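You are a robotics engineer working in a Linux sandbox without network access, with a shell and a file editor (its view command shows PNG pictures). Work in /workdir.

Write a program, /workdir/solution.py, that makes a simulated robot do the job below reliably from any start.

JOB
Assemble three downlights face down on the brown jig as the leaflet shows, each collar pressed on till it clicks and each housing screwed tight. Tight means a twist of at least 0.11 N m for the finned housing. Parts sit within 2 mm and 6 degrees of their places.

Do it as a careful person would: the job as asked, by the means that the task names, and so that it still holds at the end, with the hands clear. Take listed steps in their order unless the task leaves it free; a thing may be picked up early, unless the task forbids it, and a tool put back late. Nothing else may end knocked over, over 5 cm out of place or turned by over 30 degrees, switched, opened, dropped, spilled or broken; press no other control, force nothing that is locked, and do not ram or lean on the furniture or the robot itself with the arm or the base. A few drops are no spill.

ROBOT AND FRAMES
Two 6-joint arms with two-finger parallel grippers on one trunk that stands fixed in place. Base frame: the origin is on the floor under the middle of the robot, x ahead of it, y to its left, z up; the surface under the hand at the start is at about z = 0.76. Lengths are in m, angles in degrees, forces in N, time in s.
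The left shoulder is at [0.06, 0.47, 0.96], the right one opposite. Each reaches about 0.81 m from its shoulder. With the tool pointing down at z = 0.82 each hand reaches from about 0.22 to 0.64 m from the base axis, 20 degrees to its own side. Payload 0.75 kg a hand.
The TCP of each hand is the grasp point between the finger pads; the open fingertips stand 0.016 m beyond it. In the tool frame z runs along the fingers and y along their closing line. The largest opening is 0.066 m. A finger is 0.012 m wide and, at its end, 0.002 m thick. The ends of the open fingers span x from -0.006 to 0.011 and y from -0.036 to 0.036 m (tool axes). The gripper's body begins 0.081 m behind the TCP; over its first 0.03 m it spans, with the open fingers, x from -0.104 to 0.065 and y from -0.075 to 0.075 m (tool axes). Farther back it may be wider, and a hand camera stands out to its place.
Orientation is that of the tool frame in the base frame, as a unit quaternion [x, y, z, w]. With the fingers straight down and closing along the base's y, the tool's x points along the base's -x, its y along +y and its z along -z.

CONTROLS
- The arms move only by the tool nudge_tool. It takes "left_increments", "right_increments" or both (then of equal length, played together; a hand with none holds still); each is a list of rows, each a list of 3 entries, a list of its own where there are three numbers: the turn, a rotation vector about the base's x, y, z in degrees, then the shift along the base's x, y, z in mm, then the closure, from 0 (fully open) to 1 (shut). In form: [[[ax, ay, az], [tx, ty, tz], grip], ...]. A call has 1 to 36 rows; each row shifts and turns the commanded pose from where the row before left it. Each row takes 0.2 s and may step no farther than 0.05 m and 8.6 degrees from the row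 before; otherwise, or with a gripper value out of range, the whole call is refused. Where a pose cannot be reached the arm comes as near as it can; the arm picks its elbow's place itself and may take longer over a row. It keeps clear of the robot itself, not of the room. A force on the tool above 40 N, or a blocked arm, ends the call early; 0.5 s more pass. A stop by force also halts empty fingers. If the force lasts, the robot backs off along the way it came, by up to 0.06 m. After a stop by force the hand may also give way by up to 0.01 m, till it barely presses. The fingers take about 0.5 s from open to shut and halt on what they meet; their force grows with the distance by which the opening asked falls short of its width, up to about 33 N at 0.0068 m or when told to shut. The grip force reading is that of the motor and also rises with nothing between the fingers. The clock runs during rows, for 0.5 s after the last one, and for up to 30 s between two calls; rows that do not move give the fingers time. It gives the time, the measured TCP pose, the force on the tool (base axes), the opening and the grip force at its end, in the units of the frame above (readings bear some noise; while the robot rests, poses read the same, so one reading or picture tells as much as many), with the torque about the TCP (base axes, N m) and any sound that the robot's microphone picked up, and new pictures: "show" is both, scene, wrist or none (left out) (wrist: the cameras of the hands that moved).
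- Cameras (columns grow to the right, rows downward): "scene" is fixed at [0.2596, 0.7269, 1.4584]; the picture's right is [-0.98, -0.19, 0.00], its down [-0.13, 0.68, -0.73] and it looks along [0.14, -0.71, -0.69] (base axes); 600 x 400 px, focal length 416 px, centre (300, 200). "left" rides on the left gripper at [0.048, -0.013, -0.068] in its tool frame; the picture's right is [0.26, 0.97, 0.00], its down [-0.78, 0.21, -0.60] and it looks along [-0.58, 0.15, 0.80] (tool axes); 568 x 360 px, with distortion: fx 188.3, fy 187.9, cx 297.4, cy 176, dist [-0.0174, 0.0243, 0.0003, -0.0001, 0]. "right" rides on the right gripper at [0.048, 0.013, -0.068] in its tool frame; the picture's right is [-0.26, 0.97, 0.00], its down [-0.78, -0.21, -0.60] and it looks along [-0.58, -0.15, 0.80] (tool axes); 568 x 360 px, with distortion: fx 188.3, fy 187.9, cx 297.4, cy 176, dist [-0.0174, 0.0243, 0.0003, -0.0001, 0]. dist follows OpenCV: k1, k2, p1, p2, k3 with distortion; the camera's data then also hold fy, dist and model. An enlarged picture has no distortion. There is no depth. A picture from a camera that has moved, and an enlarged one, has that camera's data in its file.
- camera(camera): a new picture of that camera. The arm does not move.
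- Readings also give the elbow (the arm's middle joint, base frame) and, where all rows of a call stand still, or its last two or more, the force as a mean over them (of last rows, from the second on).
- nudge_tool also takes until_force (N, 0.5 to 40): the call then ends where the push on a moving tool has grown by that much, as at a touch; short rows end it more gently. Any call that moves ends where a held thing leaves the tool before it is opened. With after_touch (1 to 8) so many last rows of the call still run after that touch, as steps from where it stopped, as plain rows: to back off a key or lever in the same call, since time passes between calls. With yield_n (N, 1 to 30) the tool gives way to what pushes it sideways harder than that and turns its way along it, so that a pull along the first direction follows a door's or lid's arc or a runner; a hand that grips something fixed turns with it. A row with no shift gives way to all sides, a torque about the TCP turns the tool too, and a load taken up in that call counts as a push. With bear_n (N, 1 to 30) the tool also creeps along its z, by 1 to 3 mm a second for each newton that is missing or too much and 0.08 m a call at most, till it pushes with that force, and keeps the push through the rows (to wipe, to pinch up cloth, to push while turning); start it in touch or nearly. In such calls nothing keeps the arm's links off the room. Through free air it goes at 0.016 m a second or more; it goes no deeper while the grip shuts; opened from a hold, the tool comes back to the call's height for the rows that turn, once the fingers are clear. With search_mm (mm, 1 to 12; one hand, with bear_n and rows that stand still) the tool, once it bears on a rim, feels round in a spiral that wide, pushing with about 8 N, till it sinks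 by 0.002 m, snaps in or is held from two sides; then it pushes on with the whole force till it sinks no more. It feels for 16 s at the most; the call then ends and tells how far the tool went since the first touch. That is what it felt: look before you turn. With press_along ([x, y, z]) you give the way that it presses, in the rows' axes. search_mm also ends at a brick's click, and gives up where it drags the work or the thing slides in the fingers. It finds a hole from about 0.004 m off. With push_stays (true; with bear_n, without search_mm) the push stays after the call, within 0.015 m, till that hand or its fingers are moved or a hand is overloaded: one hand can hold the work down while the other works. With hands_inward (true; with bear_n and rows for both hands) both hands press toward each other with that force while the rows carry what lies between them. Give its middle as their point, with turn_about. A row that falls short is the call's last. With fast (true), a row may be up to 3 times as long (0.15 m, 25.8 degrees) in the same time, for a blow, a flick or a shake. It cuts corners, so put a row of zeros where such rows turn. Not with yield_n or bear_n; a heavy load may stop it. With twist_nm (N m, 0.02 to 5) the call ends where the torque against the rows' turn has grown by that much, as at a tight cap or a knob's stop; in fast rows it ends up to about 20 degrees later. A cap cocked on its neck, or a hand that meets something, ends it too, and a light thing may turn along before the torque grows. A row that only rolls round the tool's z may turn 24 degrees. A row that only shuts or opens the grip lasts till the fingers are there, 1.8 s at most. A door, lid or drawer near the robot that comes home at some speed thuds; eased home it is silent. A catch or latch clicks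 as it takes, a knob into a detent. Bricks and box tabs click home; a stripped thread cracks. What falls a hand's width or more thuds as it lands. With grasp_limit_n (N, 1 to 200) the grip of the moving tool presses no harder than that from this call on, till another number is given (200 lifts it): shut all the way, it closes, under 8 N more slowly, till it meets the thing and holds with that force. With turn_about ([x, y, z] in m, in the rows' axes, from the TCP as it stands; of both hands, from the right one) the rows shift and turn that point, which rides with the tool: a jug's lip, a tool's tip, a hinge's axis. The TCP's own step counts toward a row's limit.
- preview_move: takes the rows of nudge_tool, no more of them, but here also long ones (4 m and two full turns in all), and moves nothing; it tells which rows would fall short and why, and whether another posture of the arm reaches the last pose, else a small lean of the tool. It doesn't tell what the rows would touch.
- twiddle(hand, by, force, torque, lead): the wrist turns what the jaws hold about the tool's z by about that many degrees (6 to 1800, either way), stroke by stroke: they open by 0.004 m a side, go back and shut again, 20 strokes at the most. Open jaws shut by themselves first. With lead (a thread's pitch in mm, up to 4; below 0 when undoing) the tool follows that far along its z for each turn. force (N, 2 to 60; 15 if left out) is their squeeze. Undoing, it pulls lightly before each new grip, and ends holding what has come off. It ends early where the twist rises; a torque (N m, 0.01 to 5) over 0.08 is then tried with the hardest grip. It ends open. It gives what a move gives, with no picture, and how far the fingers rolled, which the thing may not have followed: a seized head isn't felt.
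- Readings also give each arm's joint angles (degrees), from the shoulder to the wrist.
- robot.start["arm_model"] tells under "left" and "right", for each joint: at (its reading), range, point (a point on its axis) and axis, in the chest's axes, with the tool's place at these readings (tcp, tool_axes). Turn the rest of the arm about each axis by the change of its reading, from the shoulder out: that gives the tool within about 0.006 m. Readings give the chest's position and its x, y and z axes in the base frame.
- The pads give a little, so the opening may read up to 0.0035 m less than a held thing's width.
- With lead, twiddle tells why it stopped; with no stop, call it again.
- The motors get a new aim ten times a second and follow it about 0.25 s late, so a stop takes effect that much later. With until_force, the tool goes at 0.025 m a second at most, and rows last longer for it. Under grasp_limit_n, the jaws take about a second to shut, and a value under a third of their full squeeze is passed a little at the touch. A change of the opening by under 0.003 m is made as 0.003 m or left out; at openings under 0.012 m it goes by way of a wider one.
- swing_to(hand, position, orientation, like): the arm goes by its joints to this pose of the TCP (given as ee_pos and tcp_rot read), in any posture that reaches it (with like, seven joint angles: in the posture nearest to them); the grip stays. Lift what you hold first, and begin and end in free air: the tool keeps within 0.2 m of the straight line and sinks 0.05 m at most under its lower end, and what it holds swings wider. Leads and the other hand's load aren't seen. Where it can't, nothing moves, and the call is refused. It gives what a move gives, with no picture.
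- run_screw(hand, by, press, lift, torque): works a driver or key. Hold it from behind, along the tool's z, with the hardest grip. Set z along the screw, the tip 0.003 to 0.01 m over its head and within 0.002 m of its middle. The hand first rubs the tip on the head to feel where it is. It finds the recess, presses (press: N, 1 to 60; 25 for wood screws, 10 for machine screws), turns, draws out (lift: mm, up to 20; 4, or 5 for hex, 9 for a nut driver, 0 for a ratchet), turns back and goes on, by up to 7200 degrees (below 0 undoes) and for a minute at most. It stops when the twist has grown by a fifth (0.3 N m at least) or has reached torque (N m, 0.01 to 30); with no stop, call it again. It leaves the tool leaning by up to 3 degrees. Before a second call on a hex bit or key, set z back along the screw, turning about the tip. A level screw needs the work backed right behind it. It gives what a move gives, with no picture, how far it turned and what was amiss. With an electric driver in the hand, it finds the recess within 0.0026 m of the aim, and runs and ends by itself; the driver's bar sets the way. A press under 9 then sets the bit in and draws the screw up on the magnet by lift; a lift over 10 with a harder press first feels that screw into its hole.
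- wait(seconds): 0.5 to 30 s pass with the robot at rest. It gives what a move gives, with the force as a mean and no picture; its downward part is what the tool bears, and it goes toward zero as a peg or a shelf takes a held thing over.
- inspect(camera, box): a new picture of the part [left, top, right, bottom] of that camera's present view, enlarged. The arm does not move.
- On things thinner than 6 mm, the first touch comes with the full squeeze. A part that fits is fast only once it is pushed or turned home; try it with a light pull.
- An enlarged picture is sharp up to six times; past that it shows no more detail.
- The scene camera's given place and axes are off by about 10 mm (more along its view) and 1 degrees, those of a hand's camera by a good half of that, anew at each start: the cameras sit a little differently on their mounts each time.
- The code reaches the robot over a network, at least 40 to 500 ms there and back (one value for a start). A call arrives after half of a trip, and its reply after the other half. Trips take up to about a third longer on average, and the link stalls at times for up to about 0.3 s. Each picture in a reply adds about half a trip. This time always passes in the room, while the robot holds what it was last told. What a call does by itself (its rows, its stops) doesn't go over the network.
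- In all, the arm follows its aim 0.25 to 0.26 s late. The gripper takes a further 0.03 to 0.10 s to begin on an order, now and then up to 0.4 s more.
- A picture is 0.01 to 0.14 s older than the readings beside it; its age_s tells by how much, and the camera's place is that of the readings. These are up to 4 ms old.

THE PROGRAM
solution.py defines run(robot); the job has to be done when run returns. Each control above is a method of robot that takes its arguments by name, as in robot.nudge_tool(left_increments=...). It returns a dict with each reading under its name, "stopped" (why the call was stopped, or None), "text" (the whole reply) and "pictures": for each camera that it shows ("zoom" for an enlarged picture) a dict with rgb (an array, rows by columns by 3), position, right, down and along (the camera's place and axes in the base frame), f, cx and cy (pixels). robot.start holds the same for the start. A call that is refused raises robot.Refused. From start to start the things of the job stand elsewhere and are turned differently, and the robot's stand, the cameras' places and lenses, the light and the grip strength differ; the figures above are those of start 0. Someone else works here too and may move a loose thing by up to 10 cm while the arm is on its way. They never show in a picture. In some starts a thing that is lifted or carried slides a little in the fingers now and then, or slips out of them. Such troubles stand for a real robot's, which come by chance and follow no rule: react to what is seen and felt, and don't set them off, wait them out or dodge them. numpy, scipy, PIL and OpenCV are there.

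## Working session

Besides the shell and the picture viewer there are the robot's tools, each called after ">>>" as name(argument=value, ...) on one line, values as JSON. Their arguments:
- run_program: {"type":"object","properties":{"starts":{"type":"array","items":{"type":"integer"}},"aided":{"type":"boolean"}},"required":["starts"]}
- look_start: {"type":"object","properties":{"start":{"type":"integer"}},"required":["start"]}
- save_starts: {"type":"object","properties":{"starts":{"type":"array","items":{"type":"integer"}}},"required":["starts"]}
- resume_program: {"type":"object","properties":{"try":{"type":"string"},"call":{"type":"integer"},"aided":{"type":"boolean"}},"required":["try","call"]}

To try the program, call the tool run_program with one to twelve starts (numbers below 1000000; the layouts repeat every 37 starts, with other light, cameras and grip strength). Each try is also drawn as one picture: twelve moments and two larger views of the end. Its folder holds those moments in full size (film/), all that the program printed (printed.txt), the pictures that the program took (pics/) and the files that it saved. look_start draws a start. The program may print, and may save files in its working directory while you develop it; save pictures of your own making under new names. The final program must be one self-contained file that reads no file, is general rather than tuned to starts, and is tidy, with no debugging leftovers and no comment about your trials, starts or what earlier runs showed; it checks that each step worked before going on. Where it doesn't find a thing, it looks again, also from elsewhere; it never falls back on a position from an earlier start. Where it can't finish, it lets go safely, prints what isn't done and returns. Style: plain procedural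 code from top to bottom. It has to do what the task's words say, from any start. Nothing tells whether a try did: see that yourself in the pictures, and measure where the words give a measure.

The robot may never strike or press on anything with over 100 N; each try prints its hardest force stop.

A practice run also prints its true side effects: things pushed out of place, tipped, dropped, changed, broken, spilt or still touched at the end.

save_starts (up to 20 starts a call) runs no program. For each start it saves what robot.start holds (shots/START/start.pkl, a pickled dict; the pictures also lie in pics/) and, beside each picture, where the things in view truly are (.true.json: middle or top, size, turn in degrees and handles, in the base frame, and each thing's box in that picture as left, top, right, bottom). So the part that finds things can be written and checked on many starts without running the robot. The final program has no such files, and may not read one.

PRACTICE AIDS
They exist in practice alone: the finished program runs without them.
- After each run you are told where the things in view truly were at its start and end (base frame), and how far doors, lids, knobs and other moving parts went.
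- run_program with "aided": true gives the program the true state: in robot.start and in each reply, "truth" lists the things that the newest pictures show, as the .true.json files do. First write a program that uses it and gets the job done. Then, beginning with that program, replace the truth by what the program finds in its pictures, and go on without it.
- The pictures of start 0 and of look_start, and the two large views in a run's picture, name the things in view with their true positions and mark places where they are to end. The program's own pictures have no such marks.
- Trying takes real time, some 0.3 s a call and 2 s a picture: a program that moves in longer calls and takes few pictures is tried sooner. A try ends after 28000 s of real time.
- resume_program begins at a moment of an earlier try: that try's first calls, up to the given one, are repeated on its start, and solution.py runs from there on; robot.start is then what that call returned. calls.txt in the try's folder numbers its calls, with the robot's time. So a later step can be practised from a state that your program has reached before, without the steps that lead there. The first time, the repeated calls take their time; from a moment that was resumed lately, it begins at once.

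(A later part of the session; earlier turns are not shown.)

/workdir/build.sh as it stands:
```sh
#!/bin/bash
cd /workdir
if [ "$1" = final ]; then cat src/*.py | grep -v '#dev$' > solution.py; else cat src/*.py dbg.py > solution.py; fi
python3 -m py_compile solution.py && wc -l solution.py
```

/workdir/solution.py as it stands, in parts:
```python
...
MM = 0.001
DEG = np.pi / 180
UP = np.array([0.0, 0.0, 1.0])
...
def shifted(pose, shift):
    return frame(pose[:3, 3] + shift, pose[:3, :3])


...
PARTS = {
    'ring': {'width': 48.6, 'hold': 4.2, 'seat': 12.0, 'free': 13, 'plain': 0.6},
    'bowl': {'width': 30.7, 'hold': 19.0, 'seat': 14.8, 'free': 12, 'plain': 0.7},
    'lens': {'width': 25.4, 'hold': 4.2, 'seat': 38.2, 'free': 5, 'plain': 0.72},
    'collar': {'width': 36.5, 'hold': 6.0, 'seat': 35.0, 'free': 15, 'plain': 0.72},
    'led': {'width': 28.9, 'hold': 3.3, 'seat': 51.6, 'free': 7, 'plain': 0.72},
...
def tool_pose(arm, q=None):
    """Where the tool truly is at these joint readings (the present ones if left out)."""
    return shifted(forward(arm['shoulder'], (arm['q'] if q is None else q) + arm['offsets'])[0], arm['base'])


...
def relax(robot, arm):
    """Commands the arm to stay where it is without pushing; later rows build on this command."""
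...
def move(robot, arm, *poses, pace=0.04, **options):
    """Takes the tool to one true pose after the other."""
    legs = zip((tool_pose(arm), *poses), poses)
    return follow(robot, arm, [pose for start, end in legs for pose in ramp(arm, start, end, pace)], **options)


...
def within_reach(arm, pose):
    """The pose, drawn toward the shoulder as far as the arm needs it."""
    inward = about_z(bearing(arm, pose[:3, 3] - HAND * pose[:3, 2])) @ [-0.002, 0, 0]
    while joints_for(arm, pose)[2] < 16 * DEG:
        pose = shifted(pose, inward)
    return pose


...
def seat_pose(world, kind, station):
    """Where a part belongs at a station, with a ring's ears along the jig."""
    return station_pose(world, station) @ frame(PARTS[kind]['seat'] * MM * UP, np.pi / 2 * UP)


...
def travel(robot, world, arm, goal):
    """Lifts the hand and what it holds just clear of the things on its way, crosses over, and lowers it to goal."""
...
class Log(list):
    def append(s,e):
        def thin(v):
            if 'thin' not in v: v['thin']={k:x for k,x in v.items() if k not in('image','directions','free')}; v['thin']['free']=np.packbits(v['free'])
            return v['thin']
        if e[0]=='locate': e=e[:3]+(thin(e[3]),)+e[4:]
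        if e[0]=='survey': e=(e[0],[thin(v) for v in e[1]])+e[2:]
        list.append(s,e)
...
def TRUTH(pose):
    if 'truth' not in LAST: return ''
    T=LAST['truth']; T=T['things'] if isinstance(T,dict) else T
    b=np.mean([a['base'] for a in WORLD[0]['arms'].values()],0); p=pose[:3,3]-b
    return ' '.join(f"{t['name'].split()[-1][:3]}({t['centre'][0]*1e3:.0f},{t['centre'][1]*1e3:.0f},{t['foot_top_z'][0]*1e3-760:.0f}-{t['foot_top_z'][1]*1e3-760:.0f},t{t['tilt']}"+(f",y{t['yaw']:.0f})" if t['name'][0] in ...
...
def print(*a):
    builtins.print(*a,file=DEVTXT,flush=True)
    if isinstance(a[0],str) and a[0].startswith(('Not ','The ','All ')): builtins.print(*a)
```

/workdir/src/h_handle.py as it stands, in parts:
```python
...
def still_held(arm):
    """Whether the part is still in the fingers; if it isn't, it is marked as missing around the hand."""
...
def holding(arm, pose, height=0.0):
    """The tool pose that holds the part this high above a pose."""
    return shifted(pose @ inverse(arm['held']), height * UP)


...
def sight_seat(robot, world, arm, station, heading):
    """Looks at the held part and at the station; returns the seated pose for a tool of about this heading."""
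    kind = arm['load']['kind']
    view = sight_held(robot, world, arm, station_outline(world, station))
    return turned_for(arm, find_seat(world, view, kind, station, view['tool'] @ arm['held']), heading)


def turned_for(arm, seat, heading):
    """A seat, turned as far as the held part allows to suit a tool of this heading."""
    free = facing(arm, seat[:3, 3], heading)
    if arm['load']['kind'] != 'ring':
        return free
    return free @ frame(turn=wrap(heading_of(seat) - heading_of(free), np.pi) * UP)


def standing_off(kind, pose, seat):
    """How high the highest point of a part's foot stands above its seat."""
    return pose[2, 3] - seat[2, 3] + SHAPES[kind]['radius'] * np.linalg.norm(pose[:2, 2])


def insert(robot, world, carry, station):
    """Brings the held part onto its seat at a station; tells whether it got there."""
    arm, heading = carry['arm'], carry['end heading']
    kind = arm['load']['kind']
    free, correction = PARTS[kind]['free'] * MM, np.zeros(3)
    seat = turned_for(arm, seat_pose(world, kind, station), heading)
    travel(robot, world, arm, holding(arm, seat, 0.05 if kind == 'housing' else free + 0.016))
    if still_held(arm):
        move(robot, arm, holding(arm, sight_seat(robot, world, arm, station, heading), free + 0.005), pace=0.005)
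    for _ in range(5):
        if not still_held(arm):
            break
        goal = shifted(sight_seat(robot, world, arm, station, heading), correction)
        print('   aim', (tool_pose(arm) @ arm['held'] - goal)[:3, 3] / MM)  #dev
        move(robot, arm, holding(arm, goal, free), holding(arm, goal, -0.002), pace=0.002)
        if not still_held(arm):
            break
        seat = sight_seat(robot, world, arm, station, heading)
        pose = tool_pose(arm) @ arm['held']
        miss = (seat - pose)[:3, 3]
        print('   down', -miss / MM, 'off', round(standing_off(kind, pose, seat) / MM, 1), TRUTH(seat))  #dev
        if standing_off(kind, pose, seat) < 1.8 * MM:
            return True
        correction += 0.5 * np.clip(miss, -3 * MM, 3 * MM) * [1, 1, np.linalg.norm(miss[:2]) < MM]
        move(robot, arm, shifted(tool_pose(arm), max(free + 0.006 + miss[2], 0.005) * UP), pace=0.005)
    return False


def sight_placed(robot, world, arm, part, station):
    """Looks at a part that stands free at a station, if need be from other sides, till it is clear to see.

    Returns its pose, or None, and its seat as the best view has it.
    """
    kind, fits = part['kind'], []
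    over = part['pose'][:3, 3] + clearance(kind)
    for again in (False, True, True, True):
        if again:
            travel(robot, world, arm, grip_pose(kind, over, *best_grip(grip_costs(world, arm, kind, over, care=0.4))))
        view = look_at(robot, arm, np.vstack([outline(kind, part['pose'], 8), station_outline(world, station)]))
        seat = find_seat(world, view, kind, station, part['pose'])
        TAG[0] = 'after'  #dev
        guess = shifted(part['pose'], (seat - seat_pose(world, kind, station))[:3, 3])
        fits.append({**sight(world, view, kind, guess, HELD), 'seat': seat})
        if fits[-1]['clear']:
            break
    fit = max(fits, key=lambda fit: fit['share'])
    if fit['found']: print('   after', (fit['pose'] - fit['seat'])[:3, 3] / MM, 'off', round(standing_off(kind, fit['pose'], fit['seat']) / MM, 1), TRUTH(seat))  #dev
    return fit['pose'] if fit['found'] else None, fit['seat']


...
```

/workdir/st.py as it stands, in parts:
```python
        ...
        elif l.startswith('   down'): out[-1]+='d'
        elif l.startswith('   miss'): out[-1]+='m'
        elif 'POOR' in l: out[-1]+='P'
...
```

>>> run_program(starts=[52,54,55,56,77,80], aided=true)

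```text
start 52: the program ran to its end; ended at 1257 s after 696 calls; force stops 0; side effects: none; picture: runs/042_start52/film.png
truly, at the start (base frame, m): trim ring middle [0.289, 0.279, 0.766], turned 74.0 degrees; small bowl middle [0.296, 0.081, 0.773], turned 134.0 degrees; spot lens middle [0.531, 0.186, 0.765], turned 115.0 degrees; led module middle [0.552, -0.006, 0.765], turned 39.0 degrees; trim ring middle [0.412, 0.255, 0.766], turned -102.0 degrees; small bowl middle [0.425, 0.366, 0.773], turned -161.0 degrees; spot lens middle [0.382, 0.054, 0.765], turned -64.0 degrees; led module middle [0.367, -0.06, 0.765], turned 172.0 degrees; trim ring middle [0.563, 0.266, 0.766], turned -89.0 degrees; small bowl middle [0.573, 0.383, 0.773], turned -26.0 degrees; spot lens middle [0.327, -0.159, 0.765], turned -34.0 degrees; led module middle [0.43, -0.274, 0.765], turned -158.0 degrees; small collar middle [0.549, -0.166, 0.771], turned -20.0 degrees; finned housing middle [0.289, -0.4, 0.791], turned 50.0 degrees; small collar middle [0.595, -0.317, 0.771], turned 66.0 degrees; finned housing middle [0.388, -0.356, 0.791], turned -172.0 degrees
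truly, at the end (base frame, m): trim ring middle [0.47, -0.14, 0.778], turned 90.0 degrees; small bowl middle [0.47, 0.089, 0.788], turned 155.0 degrees; trim ring middle [0.47, 0.089, 0.778], turned -90.0 degrees; small bowl middle [0.47, -0.025, 0.788], turned -139.0 degrees; spot lens middle [0.471, -0.025, 0.804], turned -52.0 degrees; led module middle [0.47, -0.14, 0.817], turned 161.0 degrees; trim ring middle [0.47, -0.024, 0.778], turned -89.0 degrees; small bowl middle [0.47, -0.14, 0.788], turned -107.0 degrees; spot lens middle [0.47, -0.141, 0.804], turned -49.0 degrees; led module middle [0.471, -0.025, 0.817], turned -129.0 degrees; finned housing middle [0.47, 0.089, 0.806], turned -51.0 degrees; finned housing middle [0.47, -0.024, 0.806], turned 48.0 degrees; finned housing middle [0.47, -0.14, 0.806], turned 82.0 degrees; wide downlight housing middle [0.659, 0.572, 0.777], turned -90.0 degrees
All three downlights are assembled.

start 54: the program ran to its end; ended at 1456 s after 682 calls; force stops 0; side effects: none; picture: runs/042_start54/film.png
truly, at the start (base frame, m): trim ring middle [0.294, 0.285, 0.766], turned -90.0 degrees; small bowl middle [0.296, 0.471, 0.773], turned -84.0 degrees; spot lens middle [0.301, 0.014, 0.765], turned -56.0 degrees; led module middle [0.573, -0.215, 0.765], turned -122.0 degrees; trim ring middle [0.414, 0.263, 0.766], turned -74.0 degrees; small bowl middle [0.295, 0.381, 0.773], turned 43.0 degrees; led module middle [0.239, 0.092, 0.765], turned 72.0 degrees; trim ring middle [0.537, 0.246, 0.766], turned -85.0 degrees; small bowl middle [0.442, 0.417, 0.773], turned 30.0 degrees; spot lens middle [0.336, 0.166, 0.765], turned 141.0 degrees; led module middle [0.374, -0.212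, 0.765], turned 158.0 degrees; small collar middle [0.252, -0.174, 0.771], turned 17.0 degrees; finned housing middle [0.302, -0.387, 0.791], turned 96.0 degrees; small collar middle [0.477, -0.354, 0.771], turned 43.0 degrees; finned housing middle [0.394, -0.309, 0.791], turned -80.0 degrees; small collar middle [0.522, -0.272, 0.771], turned 173.0 degrees
truly, at the end (base frame, m): trim ring middle [0.47, -0.025, 0.778], turned -90.0 degrees; small bowl middle [0.47, -0.025, 0.788], turned 152.0 degrees; spot lens middle [0.47, -0.14, 0.804], turned -80.0 degrees; led module middle [0.47, -0.025, 0.817], turned -105.0 degrees; trim ring middle [0.47, 0.09, 0.778], turned -89.0 degrees; small bowl middle [0.47, -0.14, 0.788], turned -8.0 degrees; trim ring middle [0.47, -0.14, 0.778], turned -89.0 degrees; small bowl middle [0.47, 0.09, 0.788], turned 1.0 degrees; spot lens middle [0.47, 0.09, 0.804], turned 151.0 degrees; led module middle [0.47, -0.14, 0.817], turned 154.0 degrees; finned housing middle [0.47, 0.09, 0.806], turned -23.0 degrees; small collar middle [0.47, -0.025, 0.805], turned 58.0 degrees; finned housing middle [0.47, -0.14, 0.806], turned 111.0 degrees; small collar middle [0.47, -0.14, 0.805], turned -170.0 degrees; finned housing middle [0.47, -0.025, 0.806], turned -149.0 degrees; wide downlight housing middle [0.659, 0.572, 0.777], turned -90.0 degrees
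All three downlights are assembled.

start 55: the program ran to its end; ended at 1375 s after 731 calls; force stops 0; side effects: none; picture: runs/042_start55/film.png
truly, at the start (base frame, m): trim ring middle [0.419, 0.065, 0.766], turned 120.0 degrees; small bowl middle [0.31, 0.242, 0.773], turned 137.0 degrees; spot lens middle [0.347, 0.397, 0.765], turned 10.0 degrees; led module middle [0.33, -0.083, 0.765], turned -137.0 degrees; trim ring middle [0.421, 0.235, 0.766], turned 125.0 degrees; small bowl middle [0.656, 0.318, 0.773], turned 18.0 degrees; spot lens middle [0.315, 0.032, 0.765], turned -95.0 degrees; led module middle [0.429, -0.152, 0.765], turned 12.0 degrees; trim ring middle [0.559, 0.197, 0.766], turned -110.0 degrees; small bowl middle [0.426, 0.38, 0.773], turned 113.0 degrees; led module middle [0.579, -0.474, 0.765], turned -53.0 degrees; small collar middle [0.325, -0.281, 0.771], turned 81.0 degrees; finned housing middle [0.326, -0.178, 0.791], turned -119.0 degrees; small collar middle [0.515, -0.338, 0.771], turned 141.0 degrees; finned housing middle [0.63, -0.301, 0.791], turned 84.0 degrees; small collar middle [0.64, -0.199, 0.771], turned 167.0 degrees
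truly, at the end (base frame, m): trim ring middle [0.52, 0.04, 0.778], turned 90.0 degrees; small bowl middle [0.52, -0.075, 0.788], turned 115.0 degrees; led module middle [0.521, -0.075, 0.817], turned -149.0 degrees; trim ring middle [0.52, -0.191, 0.778], turned 91.0 degrees; small bowl middle [0.52, 0.04, 0.788], turned -1.0 degrees; spot lens middle [0.52, -0.191, 0.804], turned -126.0 degrees; led module middle [0.52, 0.04, 0.817], turned 73.0 degrees; trim ring middle [0.52, -0.075, 0.778], turned -90.0 degrees; small bowl middle [0.52, -0.191, 0.788], turned 54.0 degrees; small collar middle [0.52, -0.191, 0.805], turned 80.0 degrees; finned housing middle [0.52, 0.04, 0.806], turned 91.0 degrees; finned housing middle [0.52, -0.075, 0.806], turned -67.0 degrees; small collar middle [0.52, 0.04, 0.805], turned -133.0 degrees; finned housing middle [0.52, -0.191, 0.806], turned -20.0 degrees; wide downlight housing middle [0.709, 0.522, 0.777], turned -90.0 degrees
All three downlights are assembled.

start 56: the program ran to its end; ended at 1527 s after 659 calls; force stops 0; side effects: none; picture: runs/042_start56/film.png
truly, at the start (base frame, m): trim ring middle [0.278, 0.247, 0.766], turned -99.0 degrees; small bowl middle [0.475, 0.512, 0.773], turned 135.0 degrees; spot lens middle [0.34, -0.066, 0.765], turned 50.0 degrees; led module middle [0.27, -0.211, 0.765], turned 96.0 degrees; trim ring middle [0.397, 0.347, 0.766], turned -91.0 degrees; small bowl middle [0.484, 0.402, 0.773], turned -50.0 degrees; spot lens middle [0.341, 0.161, 0.765], turned -123.0 degrees; led module middle [0.56, 0.059, 0.765], turned -111.0 degrees; trim ring middle [0.525, 0.258, 0.766], turned -132.0 degrees; small bowl middle [0.292, 0.387, 0.773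], turned -31.0 degrees; spot lens middle [0.332, -0.002, 0.765], turned 47.0 degrees; led module middle [0.572, -0.115, 0.765], turned -178.0 degrees; small collar middle [0.265, -0.054, 0.771], turned -102.0 degrees; finned housing middle [0.483, -0.362, 0.791], turned -12.0 degrees; small collar middle [0.352, -0.298, 0.771], turned -161.0 degrees; finned housing middle [0.56, -0.246, 0.791], turned -86.0 degrees
truly, at the end (base frame, m): trim ring middle [0.471, 0.14, 0.778], turned -90.0 degrees; spot lens middle [0.47, -0.09, 0.804], turned 39.0 degrees; trim ring middle [0.47, 0.024, 0.778], turned -90.0 degrees; small bowl middle [0.47, 0.14, 0.788], turned -81.0 degrees; trim ring middle [0.471, -0.09, 0.778], turned 90.0 degrees; small bowl middle [0.47, -0.09, 0.788], turned -113.0 degrees; spot lens middle [0.47, 0.14, 0.804], turned 65.0 degrees; led module middle [0.471, 0.139, 0.817], turned -150.0 degrees; small collar middle [0.47, 0.14, 0.805], turned -74.0 degrees; finned housing middle [0.471, 0.14, 0.806], turned -123.0 degrees; finned housing middle [0.47, 0.024, 0.806], turned 124.0 degrees; small collar middle [0.47, 0.025, 0.805], turned -56.0 degrees; finned housing middle [0.471, -0.09, 0.806], turned 88.0 degrees; wide downlight housing middle [0.659, 0.622, 0.777], turned -90.0 degrees
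All three downlights are assembled.

start 77: the program ran to its end; ended at 1398 s after 722 calls; force stops 0; side effects: none; picture: runs/042_start77/film.png
truly, at the start (base frame, m): trim ring middle [0.317, 0.157, 0.766], turned 82.0 degrees; small bowl middle [0.536, 0.165, 0.773], turned -80.0 degrees; spot lens middle [0.4, -0.121, 0.765], turned -166.0 degrees; led module middle [0.665, -0.129, 0.765], turned -8.0 degrees; trim ring middle [0.33, 0.035, 0.766], turned -166.0 degrees; small bowl middle [0.605, 0.163, 0.773], turned 84.0 degrees; spot lens middle [0.299, -0.225, 0.765], turned 174.0 degrees; led module middle [0.513, -0.297, 0.765], turned 75.0 degrees; trim ring middle [0.573, 0.265, 0.766], turned -173.0 degrees; small bowl middle [0.466, 0.353, 0.773], turned 76.0 degrees; led module middle [0.596, -0.402, 0.765], turned -141.0 degrees; small collar middle [0.327, -0.338, 0.771], turned 119.0 degrees; finned housing middle [0.673, -0.47, 0.791], turned -33.0 degrees; small collar middle [0.64, -0.205, 0.771], turned -4.0 degrees; finned housing middle [0.43, -0.451, 0.791], turned -73.0 degrees; small collar middle [0.394, -0.216, 0.771], turned -23.0 degrees
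truly, at the end (base frame, m): trim ring middle [0.52, -0.076, 0.778], turned 90.0 degrees; small bowl middle [0.52, 0.04, 0.788], turned -93.0 degrees; trim ring middle [0.52, -0.189, 0.778], turned -89.0 degrees; small bowl middle [0.52, -0.075, 0.788], turned 33.0 degrees; spot lens middle [0.52, -0.19, 0.804], turned 156.0 degrees; led module middle [0.52, -0.189, 0.817], turned 85.0 degrees; trim ring middle [0.52, 0.04, 0.778], turned 91.0 degrees; small collar middle [0.52, -0.075, 0.805], turned -160.0 degrees; finned housing middle [0.52, -0.189, 0.806], turned 177.0 degrees; finned housing middle [0.52, 0.04, 0.806], turned -173.0 degrees; small collar middle [0.52, -0.19, 0.805], turned -32.0 degrees; finned housing middle [0.52, -0.076, 0.806], turned -178.0 degrees; wide downlight housing middle [0.709, 0.522, 0.777], turned -90.0 degrees
All three downlights are assembled.

start 80: the program ran to its end; ended at 1350 s after 709 calls; force stops 0; side effects: none; picture: runs/042_start80/film.png
truly, at the start (base frame, m): trim ring middle [0.362, 0.223, 0.766], turned -92.0 degrees; small bowl middle [0.434, 0.025, 0.773], turned 127.0 degrees; led module middle [0.393, -0.226, 0.765], turned 174.0 degrees; trim ring middle [0.45, 0.188, 0.766], turned -92.0 degrees; small bowl middle [0.471, 0.327, 0.773], turned 135.0 degrees; led module middle [0.33, -0.504, 0.765], turned 152.0 degrees; trim ring middle [0.569, 0.138, 0.766], turned -177.0 degrees; small bowl middle [0.618, 0.37, 0.773], turned -75.0 degrees; led module middle [0.388, -0.467, 0.765], turned -62.0 degrees; small collar middle [0.529, -0.456, 0.771], turned -77.0 degrees; finned housing middle [0.354, -0.348, 0.791], turned -73.0 degrees; small collar middle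 [0.395, -0.167, 0.771], turned -123.0 degrees; finned housing middle [0.493, -0.373, 0.791], turned -97.0 degrees; small collar middle [0.68, -0.362, 0.771], turned 121.0 degrees; finned housing middle [0.669, -0.165, 0.791], turned 4.0 degrees
truly, at the end (base frame, m): trim ring middle [0.52, -0.189, 0.778], turned -89.0 degrees; small bowl middle [0.52, -0.075, 0.788], turned 116.0 degrees; led module middle [0.519, -0.075, 0.817], turned -136.0 degrees; trim ring middle [0.52, 0.04, 0.778], turned -89.0 degrees; small bowl middle [0.52, -0.19, 0.788], turned 64.0 degrees; trim ring middle [0.52, -0.075, 0.778], turned 90.0 degrees; small bowl middle [0.52, 0.04, 0.788], turned -101.0 degrees; led module middle [0.52, -0.19, 0.817], turned -33.0 degrees; finned housing middle [0.52, 0.04, 0.806], turned 167.0 degrees; small collar middle [0.52, -0.19, 0.805], turned -134.0 degrees; finned housing middle [0.52, -0.075, 0.806], turned 114.0 degrees; finned housing middle [0.52, -0.189, 0.806], turned 157.0 degrees
All three downlights are assembled.
```

```bash
cd /workdir && python3 st.py 42; grep -h '   press\|   touch' runs/042*/dev.txt | cut -c1-70 | paste - -
```

```text
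042_start52 found 19  rin:l0d rin:l0> rin:r0d rin:l21d bow:l0d bow:l0> bow:r0d bow:l21d len:r0LP len:r0dL len:l0d len:r15Lddddd col:r0dp col:r8dp col:r8>mm col:l0dp led:r0d led:r8d led:l27d hou:r8dT905 hou:r0> hou:l0mmmmdT904 hou:r27dT904 cpu=111
042_start54 found 18  rin:l0Ld rin:l8> rin:r0d rin:l0> rin:r15dd bow:l0d bow:l0>m bow:r8d bow:l21d len:r0dL len:l0d len:l21dd col:r0dp col:r8dp col:r0> col:l0dp led:r0d led:l0d led:r15d hou:r15dT907 hou:r0> hou:l0mdT905 hou:r0dT909 cpu=111
042_start55 found 19  rin:l15d rin:l8> rin:r0d rin:l0>m rin:r15d bow:l15d bow:l0>LP bow:l0> bow:r0d bow:l0> bow:r15d len:r0dL len:l15d len:r32mmmmdL col:r0dp col:r8dp col:r21> col:l15mdp led:r0d led:r8d led:r0> led:l15d hou:r15dT905 hou:r0> hou:l15dT904 hou:r27mLPdT910 cpu=120
042_start56 found 18  rin:l0d rin:l8d rin:l0> rin:r8d bow:l0d bow:l8d bow:l0> bow:r0d len:l0d len:r0d len:l8d col:r0dp col:l0dp col:r21dp led:r0d led:l21d led:r15> led:l0d hou:r21dT906 hou:r0> hou:l0dT904 hou:r27dT905 cpu=102
042_start77 found 18  rin:r0d rin:l15d rin:l0> rin:r8d bow:l15d bow:l0> bow:r0d bow:l21> bow:r8d len:r0d len:r8d len:l32mmmmLLdLdLdLdLd len:l21d col:r0dp col:r8mdp col:r21>m col:l15dp led:r0d led:r8d led:r32d hou:r8dT904 hou:r0> hou:l21dT904 hou:r15mdT904 cpu=125
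042_start80 found 18  rin:l15d rin:l0> rin:r0md rin:l15> rin:r8d bow:r15d bow:l15d bow:l0> bow:r0d len:r0dL len:r15d len:l15Ld col:r0dp col:r15dp col:r21> col:l15dp led:r0d led:r15d led:r0>m led:l15d hou:r15dT903 hou:r0> hou:l15mmdT907 hou:r32>m hou:r0dT907 cpu=116
   touch [ 0.14 -0.97  0.24] right 0.0	   press 20 [ 2.13  0.14 -0.15] [-5.6, -4.9, 19.7]
   touch [-0.26  0.74  0.24] right 14.999999999999998	   press 20 [3.87 4.68 0.19] [-4.3, -3.4, 22.7]
   touch [ 0.36 -0.76 -0.07] left 0.0	   press 20 [ 2.08 -2.29 -0.48] [-0.7, 1.2, 21.0]
   touch [ 0.35 -0.15  0.18] right 0.0	   press 20 [ 1.29  0.82 -0.29] [-3.0, -2.5, 20.9]
   touch [0.42 0.75 0.33] right 14.999999999999998	   press 20 [ 4.66  5.22 -0.34] [-1.8, -2.0, 23.2]
   touch [0.2  0.91 0.26] left 0.0	   press 20 [ 1.57 -0.5  -0.51] [-7.3, 6.5, 21.0]
   touch [-0.09  0.43  0.05] right 0.0	   press 20 [ 0.61  0.84 -0.77] [-4.6, -2.3, 20.9]
   touch [0.51 0.32 0.33] right 14.999999999999998	   press 20 [5.51 3.61 0.79] [-1.6, -1.3, 20.9]
   touch [-0.26 -0.67  0.38] left 21.0	   press 20 [ 4.7  -5.59  0.62] [-5.2, 3.7, 20.6]
   touch [ 0.73 -0.75  0.13] right 0.0	   press 20 [ 2.2  -0.   -0.08] [-3.4, -3.4, 21.9]
   touch [0.34 0.11 0.16] left 0.0	   press 20 [ 1.5  -0.56 -0.41] [-2.1, 2.0, 21.6]
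   touch [ 0.24 -0.99  0.68] left 14.999999999999998	   press 20 [ 2.73 -4.55  0.53] [-4.5, 3.4, 21.8]
   touch [-0.11  0.52  0.09] right 0.0	   press 20 [ 2.06  1.82 -0.47] [-7.2, -3.9, 20.5]
   touch [ 0.49 -0.02  0.13] right 14.999999999999998	   press 20 [ 4.69  3.36 -0.11] [-7.3, -7.1, 22.2]
   touch [-0.81  0.37  0.47] left 21.0	   press 20 [ 5.08 -4.4  -0.19] [-8.3, 7.9, 20.8]
   touch [ 0.32 -0.1   0.21] right 0.0	   press 20 [ 2.46  1.23 -0.52] [-3.9, -2.2, 20.8]
   touch [ 0.63 -0.25  0.42] right 14.999999999999998	   press 20 [3.47 1.98 0.03] [-5.2, -5.5, 21.9]
   touch [ 0.1  -0.83  0.48] left 21.0	   press 20 [ 4.6  -5.48  0.15] [-6.2, 6.7, 20.6]
```

```bash
cd /workdir; awk '/^lens .* right .*15\.\]/{f=1} /^collar/{f=0} f' runs/042_start52/dev.txt | grep -v base | cut -c1-170; echo; awk '/^lens .* left/{f=1} /^collar/{f=0} f' runs/042_start77/dev.txt | grep -v base | cut -c1-170
```

```text
lens [0.39 0.04 0.76] right 2.6 [30. 50. 15.] None t=461.0 call=279 cpu=77
     fetch  lens 0.9 [ 0.26  0.51  0.2   0.03  0.08 -0.  ]
     fetch  lens 0.92 [-0.14 -0.   -0.23  0.01  0.   -0.  ]
   width 0.0257 [ 0.35 -0.92 -0.36  0.03 -0.21  0.15]
     held  lens 0.55 [-0.17  1.07  0.79 -1.46 -1.28 -0.01]
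     held LOOSE lens 0.79 [ 0.18 -0.02  1.76 -4.32 -5.18 -0.16]
     held  lens 0.83 [0.02 0.59 0.1  0.06 0.06 0.  ]
   aim [ 0.33  0.78 10.35]
     held  lens 0.78 [ 0.16  0.91 -0.26  0.24 -0.27 -0.  ]
   down [1.23 0.06 1.93] off 2.0 rin(470,-25,12-25,t0,y-90) bow(470,-25,15-41,t0) len(471,-25,40-51,t0)
     held  lens 0.82 [-0.22  0.52  0.45 -0.13  0.15 -0.  ]
   aim [ 2.68  1.59 11.46]
     held  lens 0.77 [-0.11  0.36  0.61 -0.3   0.15  0.  ]
   down [-1.23 -0.79  2.47] off 2.6 rin(470,-25,12-25,t0,y-90) bow(470,-25,15-41,t0) len(469,-26,40-51,t0)
     held  lens 0.82 [ 0.21  0.77 -0.16  0.23 -0.29  0.  ]
   aim [ 0.3  -0.57  9.28]
     held  lens 0.78 [-0.18  0.9   0.24  0.07 -0.11 -0.  ]
   down [1.53 0.69 2.1 ] off 2.2 rin(470,-25,12-25,t0,y-90) bow(470,-25,15-41,t0) len(472,-25,40-51,t0)
     held  lens 0.8 [ 0.05  0.66  0.35 -0.01  0.03 -0.  ]
   aim [ 3.35  0.85 11.6 ]
     held  lens 0.75 [-1.64 -0.87 -0.72  2.9   2.3   0.06]
   down [-1.38 -0.16  1.14] off 2.1 rin(470,-25,12-25,t0,y-90) bow(469,-25,15-41,t1) len(469,-26,38-51,t4)
     held  lens 0.86 [0.05 0.73 0.42 0.34 0.31 0.02]
   aim [ 0.28  1.18 11.16]
     held  lens 0.81 [ 0.05  0.83  0.29  0.1  -0.1   0.  ]
   down [ 0.16 -0.55  0.32] off 0.4 rin(470,-25,12-25,t0,y-90) bow(470,-25,15-41,t0) len(470,-26,38-49,t0)
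     after  lens 0.76 [-0.92  0.95  0.04  0.03 -0.05 -0.  ]
   after [-0.92  0.95  0.04] off 0.0 rin(470,-25,12-25,t0,y-90) bow(470,-25,15-41,t0) len(469,-24,38-49,t0)

lens [0.62 0.08 0.76] left 10.1 [-30. -30.  32.] None t=502.5 call=280 cpu=84
     fetch  lens 0.91 [ 0.83 -0.56  0.4   0.05 -0.16 -0.  ]
     fetch  lens 0.9 [-0.16  0.15  0.1   0.01 -0.07 -0.  ]
   miss [-1.13  1.64 -5.24]
   miss [-0.76  1.39 -2.93]
   miss [ 1.54 -0.45  1.86]
   miss [ 0.28 -0.92  2.29]
   width 0.0253 [-0.26  1.84 -3.56  0.14  0.21  0.14]
     held  lens 0.75 [-1.23  0.08  0.04 -0.15  0.48 -0.01]
     held  lens 0.69 [-0.55  0.06  0.42 -0.17  0.29 -0.  ]
     held LOOSE lens 0.72 [-0.78  0.15  0.54 -0.15  0.39  0.01]
   aim [-0.33 -0.19 11.32]
     held  lens 0.64 [-0.5  -0.11  0.23 -0.09 -0.46  0.  ]
     held LOOSE lens 0.73 [-3.08  1.8   1.78  1.17 -0.42  0.05]
   down [ 1.96 -0.87  2.33] off 2.6 rin(520,40,12-25,t0,y90) bow(520,40,15-41,t0) len(522,40,41-51,t1)
     held  lens 0.67 [-0.83  0.19  0.88  0.24 -0.46  0.03]
     held LOOSE lens 0.67 [-1.47  0.61  1.43  0.37 -1.06  0.03]
   aim [ 3.94 -1.77 12.34]
     held  lens 0.73 [-0.87 -0.12  0.09 -0.22  0.48 -0.02]
   down [-0.48 -1.48  2.45] off 2.6 rin(520,41,12-25,t0,y90) bow(520,40,15-41,t0) len(519,40,41-51,t1)
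     held  lens 0.73 [-0.9   0.25  0.5  -0.07  0.09 -0.  ]
   aim [ 0.78 -3.22 14.73]
     held  lens 0.65 [-0.56 -0.14  0.01 -0.1  -0.11 -0.  ]
     held LOOSE lens 0.65 [-4.4   1.7   1.47 -0.33 -1.22  0.  ]
   down [-0.71  1.14  2.4 ] off 2.6 rin(520,40,12-25,t0,y90) bow(521,40,15-41,t0) len(519,42,41-51,t0)
     held  lens 0.68 [-0.87  0.25  0.68  0.45 -1.02  0.05]
     held LOOSE lens 0.69 [-1.44  0.5   1.06  0.44 -1.16  0.02]
   aim [ 1.43 -0.32 14.68]
     held  lens 0.76 [-0.33 -0.05 -0.1  -0.16  0.49 -0.01]
   down [-0.66 -1.52  2.23] off 2.4 rin(520,41,12-25,t0,y90) bow(520,40,15-41,t0) len(519,39,40-51,t1)
     held  lens 0.69 [-0.8   0.19  0.56  0.17 -0.51  0.01]
     held LOOSE lens 0.76 [-2.22  1.03  1.34  0.64 -0.11  0.04]
   aim [ 0.45 -2.77 11.51]
     held  lens 0.75 [-0.6  -0.21  0.2  -0.04  0.22 -0.  ]
   down [-0.66 -0.03  2.7 ] off 2.8 rin(520,41,12-25,t0,y90) bow(520,40,15-41,t0) len(519,41,40-52,t2)
     held  lens 0.84 [-0.92  0.62  0.39  0.52  1.   -0.01]
   set down [ 0.2  -1.5  -0.13]
lens [ 0.31 -0.13  0.76] left 5.7 [-70. -40.  21.] None t=586.9 call=326 cpu=92
     fetch  lens 0.91 [-0.75  0.66 -0.41  0.05 -0.17 -0.  ]
     fetch  lens 0.92 [-0.1   0.01 -0.27 -0.01 -0.1  -0.01]
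   width 0.0253 [ 1.01 -1.51  1.74 -0.29 -0.02  0.21]
     held  lens 0.8 [ 0.54 -0.64  0.5  -0.19  0.19  0.  ]
     held  lens 0.79 [-0.62 -0.02  0.27 -0.13 -0.1  -0.  ]
   aim [ 0.26  0.85 12.25]
     held  lens 0.81 [-0.65 -0.12  0.1  -0.17 -0.14 -0.  ]
   down [ 0.87 -0.18 -0.01] off 0.2 rin(520,40,12-25,t0,y90) bow(520,40,15-41,t0) len(521,41,38-49,t0)
     after  lens 0.78 [ 0.44  0.04  0.22  0.04 -0.16  0.  ]
   after [0.44 0.04 0.22] off 0.3 rin(520,40,12-25,t0,y90) bow(520,40,15-41,t0) len(521,40,38-49,t0)
```

```bash
cd /workdir && cp -r src old/src_042 && python3 - <<'EOF'
p='src/h_handle.py'; s=open(p).read()
old=s[s.index('def insert(robot'):s.index('def sight_placed(')]
new='''def ease_in(robot, world, arm, station, heading):
    """Looks whether the lowered part is on its seat; one that rests on the seat's low rim is slid toward the middle.

    Returns whether it is seated, and by how much it first missed.
    """
    kind, misses = arm['load']['kind'], []
    while True:
        seat = sight_seat(robot, world, arm, station, heading)
        pose = tool_pose(arm) @ arm['held']
        misses.append((seat - pose)[:3, 3])
        height = standing_off(kind, pose, seat)
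        print('   slid' if len(misses) > 1 else '   down', -misses[-1] / MM, 'off', round(height / MM, 1), TRUTH(seat))  #dev
        if not 1.8 * MM < height < 3.5 * MM or len(misses) > 2 or np.linalg.norm(misses[-1][:2]) > 4 * MM:
            return height <= 1.8 * MM, misses[0]
        move(robot, arm, holding(arm, shifted(seat, 0.5 * misses[-1]), -0.002), pace=0.001)
        if not still_held(arm):
            return False, misses[0]


def insert(robot, world, carry, station):
    """Brings the held part onto its seat at a station; tells whether it got there."""
    arm, heading = carry['arm'], carry['end heading']
    kind = arm['load']['kind']
    free, correction = PARTS[kind]['free'] * MM, np.zeros(3)
    seat = turned_for(arm, seat_pose(world, kind, station), heading)
    travel(robot, world, arm, holding(arm, seat, 0.05 if kind == 'housing' else free + 0.016))
    if still_held(arm):
        move(robot, arm, holding(arm, sight_seat(robot, world, arm, station, heading), free + 0.005), pace=0.005)
    for _ in range(5):
        if not still_held(arm):
            break
        goal = shifted(sight_seat(robot, world, arm, station, heading), correction)
        print('   aim', (tool_pose(arm) @ arm['held'] - goal)[:3, 3] / MM)  #dev
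        move(robot, arm, holding(arm, goal, free), holding(arm, goal, -0.002), pace=0.002)
        if not still_held(arm):
            break
        seated, miss = ease_in(robot, world, arm, station, heading)
        if seated:
            return True
        correction += 0.5 * np.clip(miss, -3 * MM, 3 * MM) * [1, 1, np.linalg.norm(miss[:2]) < MM]
        move(robot, arm, shifted(tool_pose(arm), max(free + 0.006 + miss[2], 0.005) * UP), pace=0.005)
    return False


'''
open(p,'w').write(s.replace(old,new))
s=open('st.py').read()
s=s.replace("        elif l.startswith('   miss')","        elif l.startswith('   slid'): out[-1]+='s'\n        elif l.startswith('   aim') and 'REP' in l: out[-1]+='/'\n        elif l.startswith('   miss')")
open('st.py','w').write(s)
EOF
cat > rep1.py <<'EOF'

_insert=insert
def insert(robot,world,carry,station):
    arm=carry['arm']
    if arm['load']['kind']=='lens' and carry['lean']>10*DEG:
        rng=np.random.default_rng(1)
        for k in range(7):
            ok=_insert(robot,world,carry,station)
            print('   aim REP',ok)
            if not still_held(arm): return False
            relax(robot,arm)
            move(robot,arm,shifted(tool_pose(arm),0.015*UP),pace=0.004)
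            move(robot,arm,within_reach(arm,shifted(tool_pose(arm),np.r_[rng.uniform(-0.03,0.0),rng.uniform(-0.03,0.03),0.01])))
    return _insert(robot,world,carry,station)
_fit=fit_one
def fit_one(robot,world,kind,stations):
    return None if kind=='collar' else _fit(robot,world,kind,stations)
EOF
./build.sh && cat rep1.py >> solution.py
```

```text
1635 solution.py
```

>>> run_program(starts=[77,52,55,54], aided=true)

```text
start 77: the program ran to its end; ended at 648 s after 367 calls; force stops 0; side effects: none; picture: runs/043_start77/film.png
truly, at the start (base frame, m): trim ring middle [0.317, 0.157, 0.766], turned 82.0 degrees; small bowl middle [0.536, 0.165, 0.773], turned -80.0 degrees; spot lens middle [0.4, -0.121, 0.765], turned -166.0 degrees; led module middle [0.665, -0.129, 0.765], turned -8.0 degrees; trim ring middle [0.33, 0.035, 0.766], turned -166.0 degrees; small bowl middle [0.605, 0.163, 0.773], turned 84.0 degrees; spot lens middle [0.299, -0.225, 0.765], turned 174.0 degrees; led module middle [0.513, -0.297, 0.765], turned 75.0 degrees; trim ring middle [0.573, 0.265, 0.766], turned -173.0 degrees; small bowl middle [0.466, 0.353, 0.773], turned 76.0 degrees; led module middle [0.596, -0.402, 0.765], turned -141.0 degrees; small collar middle [0.327, -0.338, 0.771], turned 119.0 degrees; finned housing middle [0.673, -0.47, 0.791], turned -33.0 degrees; small collar middle [0.64, -0.205, 0.771], turned -4.0 degrees; finned housing middle [0.43, -0.451, 0.791], turned -73.0 degrees; small collar middle [0.394, -0.216, 0.771], turned -23.0 degrees
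truly, at the end (base frame, m): trim ring middle [0.521, -0.075, 0.778], turned 90.0 degrees; small bowl middle [0.52, 0.04, 0.788], turned -90.0 degrees; spot lens middle [0.52, -0.075, 0.804], turned -175.0 degrees; led module middle [0.665, -0.129, 0.765], turned -8.0 degrees; trim ring middle [0.52, -0.19, 0.778], turned -90.0 degrees; small bowl middle [0.52, -0.075, 0.788], turned 34.0 degrees; spot lens middle [0.521, -0.191, 0.804], turned 154.0 degrees; led module middle [0.513, -0.297, 0.765], turned 75.0 degrees; trim ring middle [0.52, 0.04, 0.778], turned 90.0 degrees; small bowl middle [0.52, -0.19, 0.788], turned -15.0 degrees; spot lens middle [0.52, 0.04, 0.804], turned 126.0 degrees; led module middle [0.596, -0.402, 0.765], turned -141.0 degrees; small collar middle [0.327, -0.338, 0.771], turned 119.0 degrees; finned housing middle [0.673, -0.47, 0.791], turned -33.0 degrees; small collar middle [0.64, -0.205, 0.771], turned -4.0 degrees; finned housing middle [0.43, -0.451, 0.791], turned -73.0 degrees
Not done: 3 of 3 of the kind "collar" not fitted.
Not done: 3 of 3 of the kind "led" not fitted.
Not done: 3 of 3 of the kind "housing" not fitted.

start 52: the program ran to its end; ended at 576 s after 357 calls; force stops 0; side effects: none; picture: runs/043_start52/film.png
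truly, at the start (base frame, m): trim ring middle [0.289, 0.279, 0.766], turned 74.0 degrees; small bowl middle [0.296, 0.081, 0.773], turned 134.0 degrees; spot lens middle [0.531, 0.186, 0.765], turned 115.0 degrees; led module middle [0.552, -0.006, 0.765], turned 39.0 degrees; trim ring middle [0.412, 0.255, 0.766], turned -102.0 degrees; small bowl middle [0.425, 0.366, 0.773], turned -161.0 degrees; spot lens middle [0.382, 0.054, 0.765], turned -64.0 degrees; led module middle [0.367, -0.06, 0.765], turned 172.0 degrees; trim ring middle [0.563, 0.266, 0.766], turned -89.0 degrees; small bowl middle [0.573, 0.383, 0.773], turned -26.0 degrees; spot lens middle [0.327, -0.159, 0.765], turned -34.0 degrees; led module middle [0.43, -0.274, 0.765], turned -158.0 degrees; small collar middle [0.549, -0.166, 0.771], turned -20.0 degrees; finned housing middle [0.289, -0.4, 0.791], turned 50.0 degrees; small collar middle [0.595, -0.317, 0.771], turned 66.0 degrees; finned housing middle [0.388, -0.356, 0.791], turned -172.0 degrees
truly, at the end (base frame, m): trim ring middle [0.47, -0.14, 0.778], turned 90.0 degrees; small bowl middle [0.47, 0.09, 0.788], turned 153.0 degrees; led module middle [0.552, -0.006, 0.765], turned 39.0 degrees; trim ring middle [0.47, 0.09, 0.778], turned -90.0 degrees; small bowl middle [0.47, -0.025, 0.788], turned -140.0 degrees; spot lens middle [0.47, -0.025, 0.804], turned -44.0 degrees; led module middle [0.367, -0.06, 0.765], turned 172.0 degrees; trim ring middle [0.47, -0.025, 0.778], turned -90.0 degrees; small bowl middle [0.47, -0.14, 0.788], turned -105.0 degrees; spot lens middle [0.47, -0.14, 0.804], turned -43.0 degrees; led module middle [0.43, -0.274, 0.765], turned -158.0 degrees; small collar middle [0.549, -0.166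, 0.771], turned -20.0 degrees; finned housing middle [0.289, -0.4, 0.791], turned 50.0 degrees; small collar middle [0.595, -0.317, 0.771], turned 66.0 degrees; finned housing middle [0.388, -0.356, 0.791], turned -172.0 degrees; small collar middle [0.499, -0.25, 0.771], turned -84.0 degrees
Not done: 3 of 3 of the kind "collar" not fitted.
Not done: 3 of 3 of the kind "led" not fitted.
Not done: 3 of 3 of the kind "housing" not fitted.

start 55: the program ran to its end; ended at 1324 s after 756 calls; force stops 0; side effects: none; picture: runs/043_start55/film.png
truly, at the start (base frame, m): trim ring middle [0.419, 0.065, 0.766], turned 120.0 degrees; small bowl middle [0.31, 0.242, 0.773], turned 137.0 degrees; spot lens middle [0.347, 0.397, 0.765], turned 10.0 degrees; led module middle [0.33, -0.083, 0.765], turned -137.0 degrees; trim ring middle [0.421, 0.235, 0.766], turned 125.0 degrees; small bowl middle [0.656, 0.318, 0.773], turned 18.0 degrees; spot lens middle [0.315, 0.032, 0.765], turned -95.0 degrees; led module middle [0.429, -0.152, 0.765], turned 12.0 degrees; trim ring middle [0.559, 0.197, 0.766], turned -110.0 degrees; small bowl middle [0.426, 0.38, 0.773], turned 113.0 degrees; led module middle [0.579, -0.474, 0.765], turned -53.0 degrees; small collar middle [0.325, -0.281, 0.771], turned 81.0 degrees; finned housing middle [0.326, -0.178, 0.791], turned -119.0 degrees; small collar middle [0.515, -0.338, 0.771], turned 141.0 degrees; finned housing middle [0.63, -0.301, 0.791], turned 84.0 degrees; small collar middle [0.64, -0.199, 0.771], turned 167.0 degrees
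truly, at the end (base frame, m): trim ring middle [0.52, 0.04, 0.778], turned 90.0 degrees; small bowl middle [0.52, -0.075, 0.788], turned 118.0 degrees; led module middle [0.33, -0.083, 0.765], turned -137.0 degrees; trim ring middle [0.521, -0.19, 0.778], turned 90.0 degrees; small bowl middle [0.52, 0.04, 0.788], turned -4.0 degrees; spot lens middle [0.521, -0.191, 0.804], turned -124.0 degrees; led module middle [0.429, -0.152, 0.765], turned 12.0 degrees; trim ring middle [0.52, -0.074, 0.778], turned -91.0 degrees; small bowl middle [0.52, -0.19, 0.788], turned 42.0 degrees; spot lens middle [0.52, -0.075, 0.804], turned -61.0 degrees; led module middle [0.579, -0.474, 0.765], turned -53.0 degrees; small collar middle [0.325, -0.281, 0.771], turned 81.0 degrees; finned housing middle [0.326, -0.178, 0.791], turned -119.0 degrees; small collar middle [0.515, -0.338, 0.771], turned 141.0 degrees; finned housing middle [0.63, -0.301, 0.791], turned 84.0 degrees; small collar middle [0.64, -0.199, 0.771], turned 167.0 degrees
Not done: 3 of 3 of the kind "collar" not fitted.
Not done: 3 of 3 of the kind "led" not fitted.
Not done: 3 of 3 of the kind "housing" not fitted.

start 54: the program ran to its end; ended at 722 s after 369 calls; force stops 0; side effects: none; picture: runs/043_start54/film.png
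truly, at the start (base frame, m): trim ring middle [0.294, 0.285, 0.766], turned -90.0 degrees; small bowl middle [0.296, 0.471, 0.773], turned -84.0 degrees; spot lens middle [0.301, 0.014, 0.765], turned -56.0 degrees; led module middle [0.573, -0.215, 0.765], turned -122.0 degrees; trim ring middle [0.414, 0.263, 0.766], turned -74.0 degrees; small bowl middle [0.295, 0.381, 0.773], turned 43.0 degrees; led module middle [0.239, 0.092, 0.765], turned 72.0 degrees; trim ring middle [0.537, 0.246, 0.766], turned -85.0 degrees; small bowl middle [0.442, 0.417, 0.773], turned 30.0 degrees; spot lens middle [0.336, 0.166, 0.765], turned 141.0 degrees; led module middle [0.374, -0.212, 0.765], turned 158.0 degrees; small collar middle [0.252, -0.174, 0.771], turned 17.0 degrees; finned housing middle [0.302, -0.387, 0.791], turned 96.0 degrees; small collar middle [0.477, -0.354, 0.771], turned 43.0 degrees; finned housing middle [0.394, -0.309, 0.791], turned -80.0 degrees; small collar middle [0.522, -0.272, 0.771], turned 173.0 degrees
truly, at the end (base frame, m): trim ring middle [0.47, -0.025, 0.778], turned -90.0 degrees; small bowl middle [0.47, -0.025, 0.788], turned 157.0 degrees; spot lens middle [0.471, -0.141, 0.804], turned -75.0 degrees; led module middle [0.573, -0.215, 0.765], turned -122.0 degrees; trim ring middle [0.47, 0.09, 0.778], turned -90.0 degrees; small bowl middle [0.47, -0.141, 0.788], turned -7.0 degrees; spot lens middle [0.471, -0.025, 0.804], turned -27.0 degrees; trim ring middle [0.471, -0.14, 0.778], turned -90.0 degrees; small bowl middle [0.47, 0.09, 0.788], turned 0.0 degrees; spot lens middle [0.471, 0.091, 0.804], turned 143.0 degrees; led module middle [0.374, -0.212, 0.765], turned 158.0 degrees; small collar middle [0.252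, -0.174, 0.771], turned 17.0 degrees; finned housing middle [0.302, -0.387, 0.791], turned 96.0 degrees; small collar middle [0.477, -0.354, 0.771], turned 43.0 degrees; finned housing middle [0.394, -0.309, 0.791], turned -80.0 degrees; small collar middle [0.522, -0.272, 0.771], turned 173.0 degrees
Not done: 3 of 3 of the kind "collar" not fitted.
Not done: 3 of 3 of the kind "led" not fitted.
Not done: 3 of 3 of the kind "housing" not fitted.
```

```bash
cd /workdir && ./build.sh; python3 st.py 43 | sed 's/[LPm]//g'; grep -h '   slid' -B4 runs/043*/dev.txt | grep '   slid\|   down' | sed 's/rin([^)]*) //' | cut -c1-110 | head -70
```

```text
1635 solution.py
043_start52 found 18  rin:l0d rin:l0> rin:r0d rin:l21d bow:l0d bow:l0> bow:r0d bow:l21d len:r0d len:l0ds len:r15d/d/d/d/d/d/d/d !Not done: 3 of 3 of the kind "collar" no! !Not done: 3 of 3 of the kind "led" not f! !Not done: 3 of 3 of the kind "housing" n! cpu=78
043_start54 found 18  rin:l0d rin:l8> rin:r0d rin:l0> rin:r15dd bow:l0d bow:l0> bow:r8d bow:l21d len:r0d len:l0d len:l21d/d/d/d/d/d/d/d !Not done: 3 of 3 of the kind "collar" no! !Not done: 3 of 3 of the kind "led" not f! !Not done: 3 of 3 of the kind "housing" n! cpu=83
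043_start55 found 20  rin:l15d rin:l8> rin:r0d rin:l8> rin:r8ds bow:l15d bow:l0> bow:r0d bow:l8> bow:l0> bow:r15d len:r0d len:l15d/d/d/d/d/d/d/d len:r32dssdddd/dddsdd/ddddd/ddddd/ddddd/ddddd/ddddd/ddddd len:l0> len:l0> len:r15ddddd/d/dssd/dssd/d/d/d/dssd !Not done: 3 of 3 of the kind "collar" no! !Not done: 3 of 3 of the kind "led" not f! !Not done: 3 of 3 of the kind "housing" n! cpu=230
043_start77 found 18  rin:r0d rin:l15d rin:l0> rin:r8d bow:l15d bow:l0> bow:r0d bow:l21> bow:r8d len:r0d len:r8d len:l32d/d/d/d/d/d/d/d !Not done: 3 of 3 of the kind "collar" no! !Not done: 3 of 3 of the kind "led" not f! !Not done: 3 of 3 of the kind "housing" n! cpu=85
   down [-0.48  1.59  2.56] off 2.7 bow(470,89,15-41,t0) len(470,92,41-51,t1)
   slid [ 0.97 -0.75  0.1 ] off 0.1 bow(471,90,15-41,t0) len(471,90,38-49,t0)
   down [0.19 0.46 1.06] off 2.1 rin(520,-74,11-28,t2,y-90)
   slid [0.04 0.34 0.41] off 0.7 rin(520,-74,12-25,t0,y-90)
   down [-1.48  0.72  1.6 ] off 2.0 bow(521,-75,15-41,t0) len(521,-75,38-49,t1)
   slid [-0.    1.43  2.29] off 2.3 bow(522,-74,15-42,t2) len(523,-74,39-50,t1)
   slid [0.55 1.7  1.79] off 2.0 bow(522,-74,15-43,t2) len(523,-73,38-50,t2)
   down [-1.8   0.06  2.09] off 2.2 bow(521,-75,15-41,t1) len(522,-74,39-49,t1)
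   slid [-4.86  2.    5.39] off 6.5 bow(522,-74,15-44,t4) len(524,-73,39-51,t3)
   down [3.13 2.04 2.29] off 2.6 bow(521,-75,15-43,t3) len(523,-74,40-51,t1)
   slid [2.   1.26 2.4 ] off 2.7 bow(520,-75,15-41,t0) len(522,-74,40-51,t1)
   slid [2.18 1.3  2.51] off 2.8 bow(520,-75,15-41,t0) len(522,-74,40-51,t1)
   down [3.29 1.86 2.29] off 2.7 bow(521,-74,15-43,t2) len(523,-73,40-51,t2)
   slid [2.63 1.18 2.58] off 2.8 bow(520,-75,15-41,t0) len(522,-74,40-51,t1)
   slid [2.33 1.07 2.39] off 2.7 bow(520,-75,15-41,t0) len(522,-74,40-51,t2)
   down [2.25 0.54 2.44] off 2.6 bow(520,-75,15-41,t0) len(522,-74,41-51,t1)
   slid [2.97 0.99 2.33] off 2.6 bow(520,-74,15-41,t0) len(523,-73,40-51,t1)
   slid [2.83 1.12 2.5 ] off 2.8 bow(520,-74,15-41,t0) len(523,-73,40-51,t1)
```

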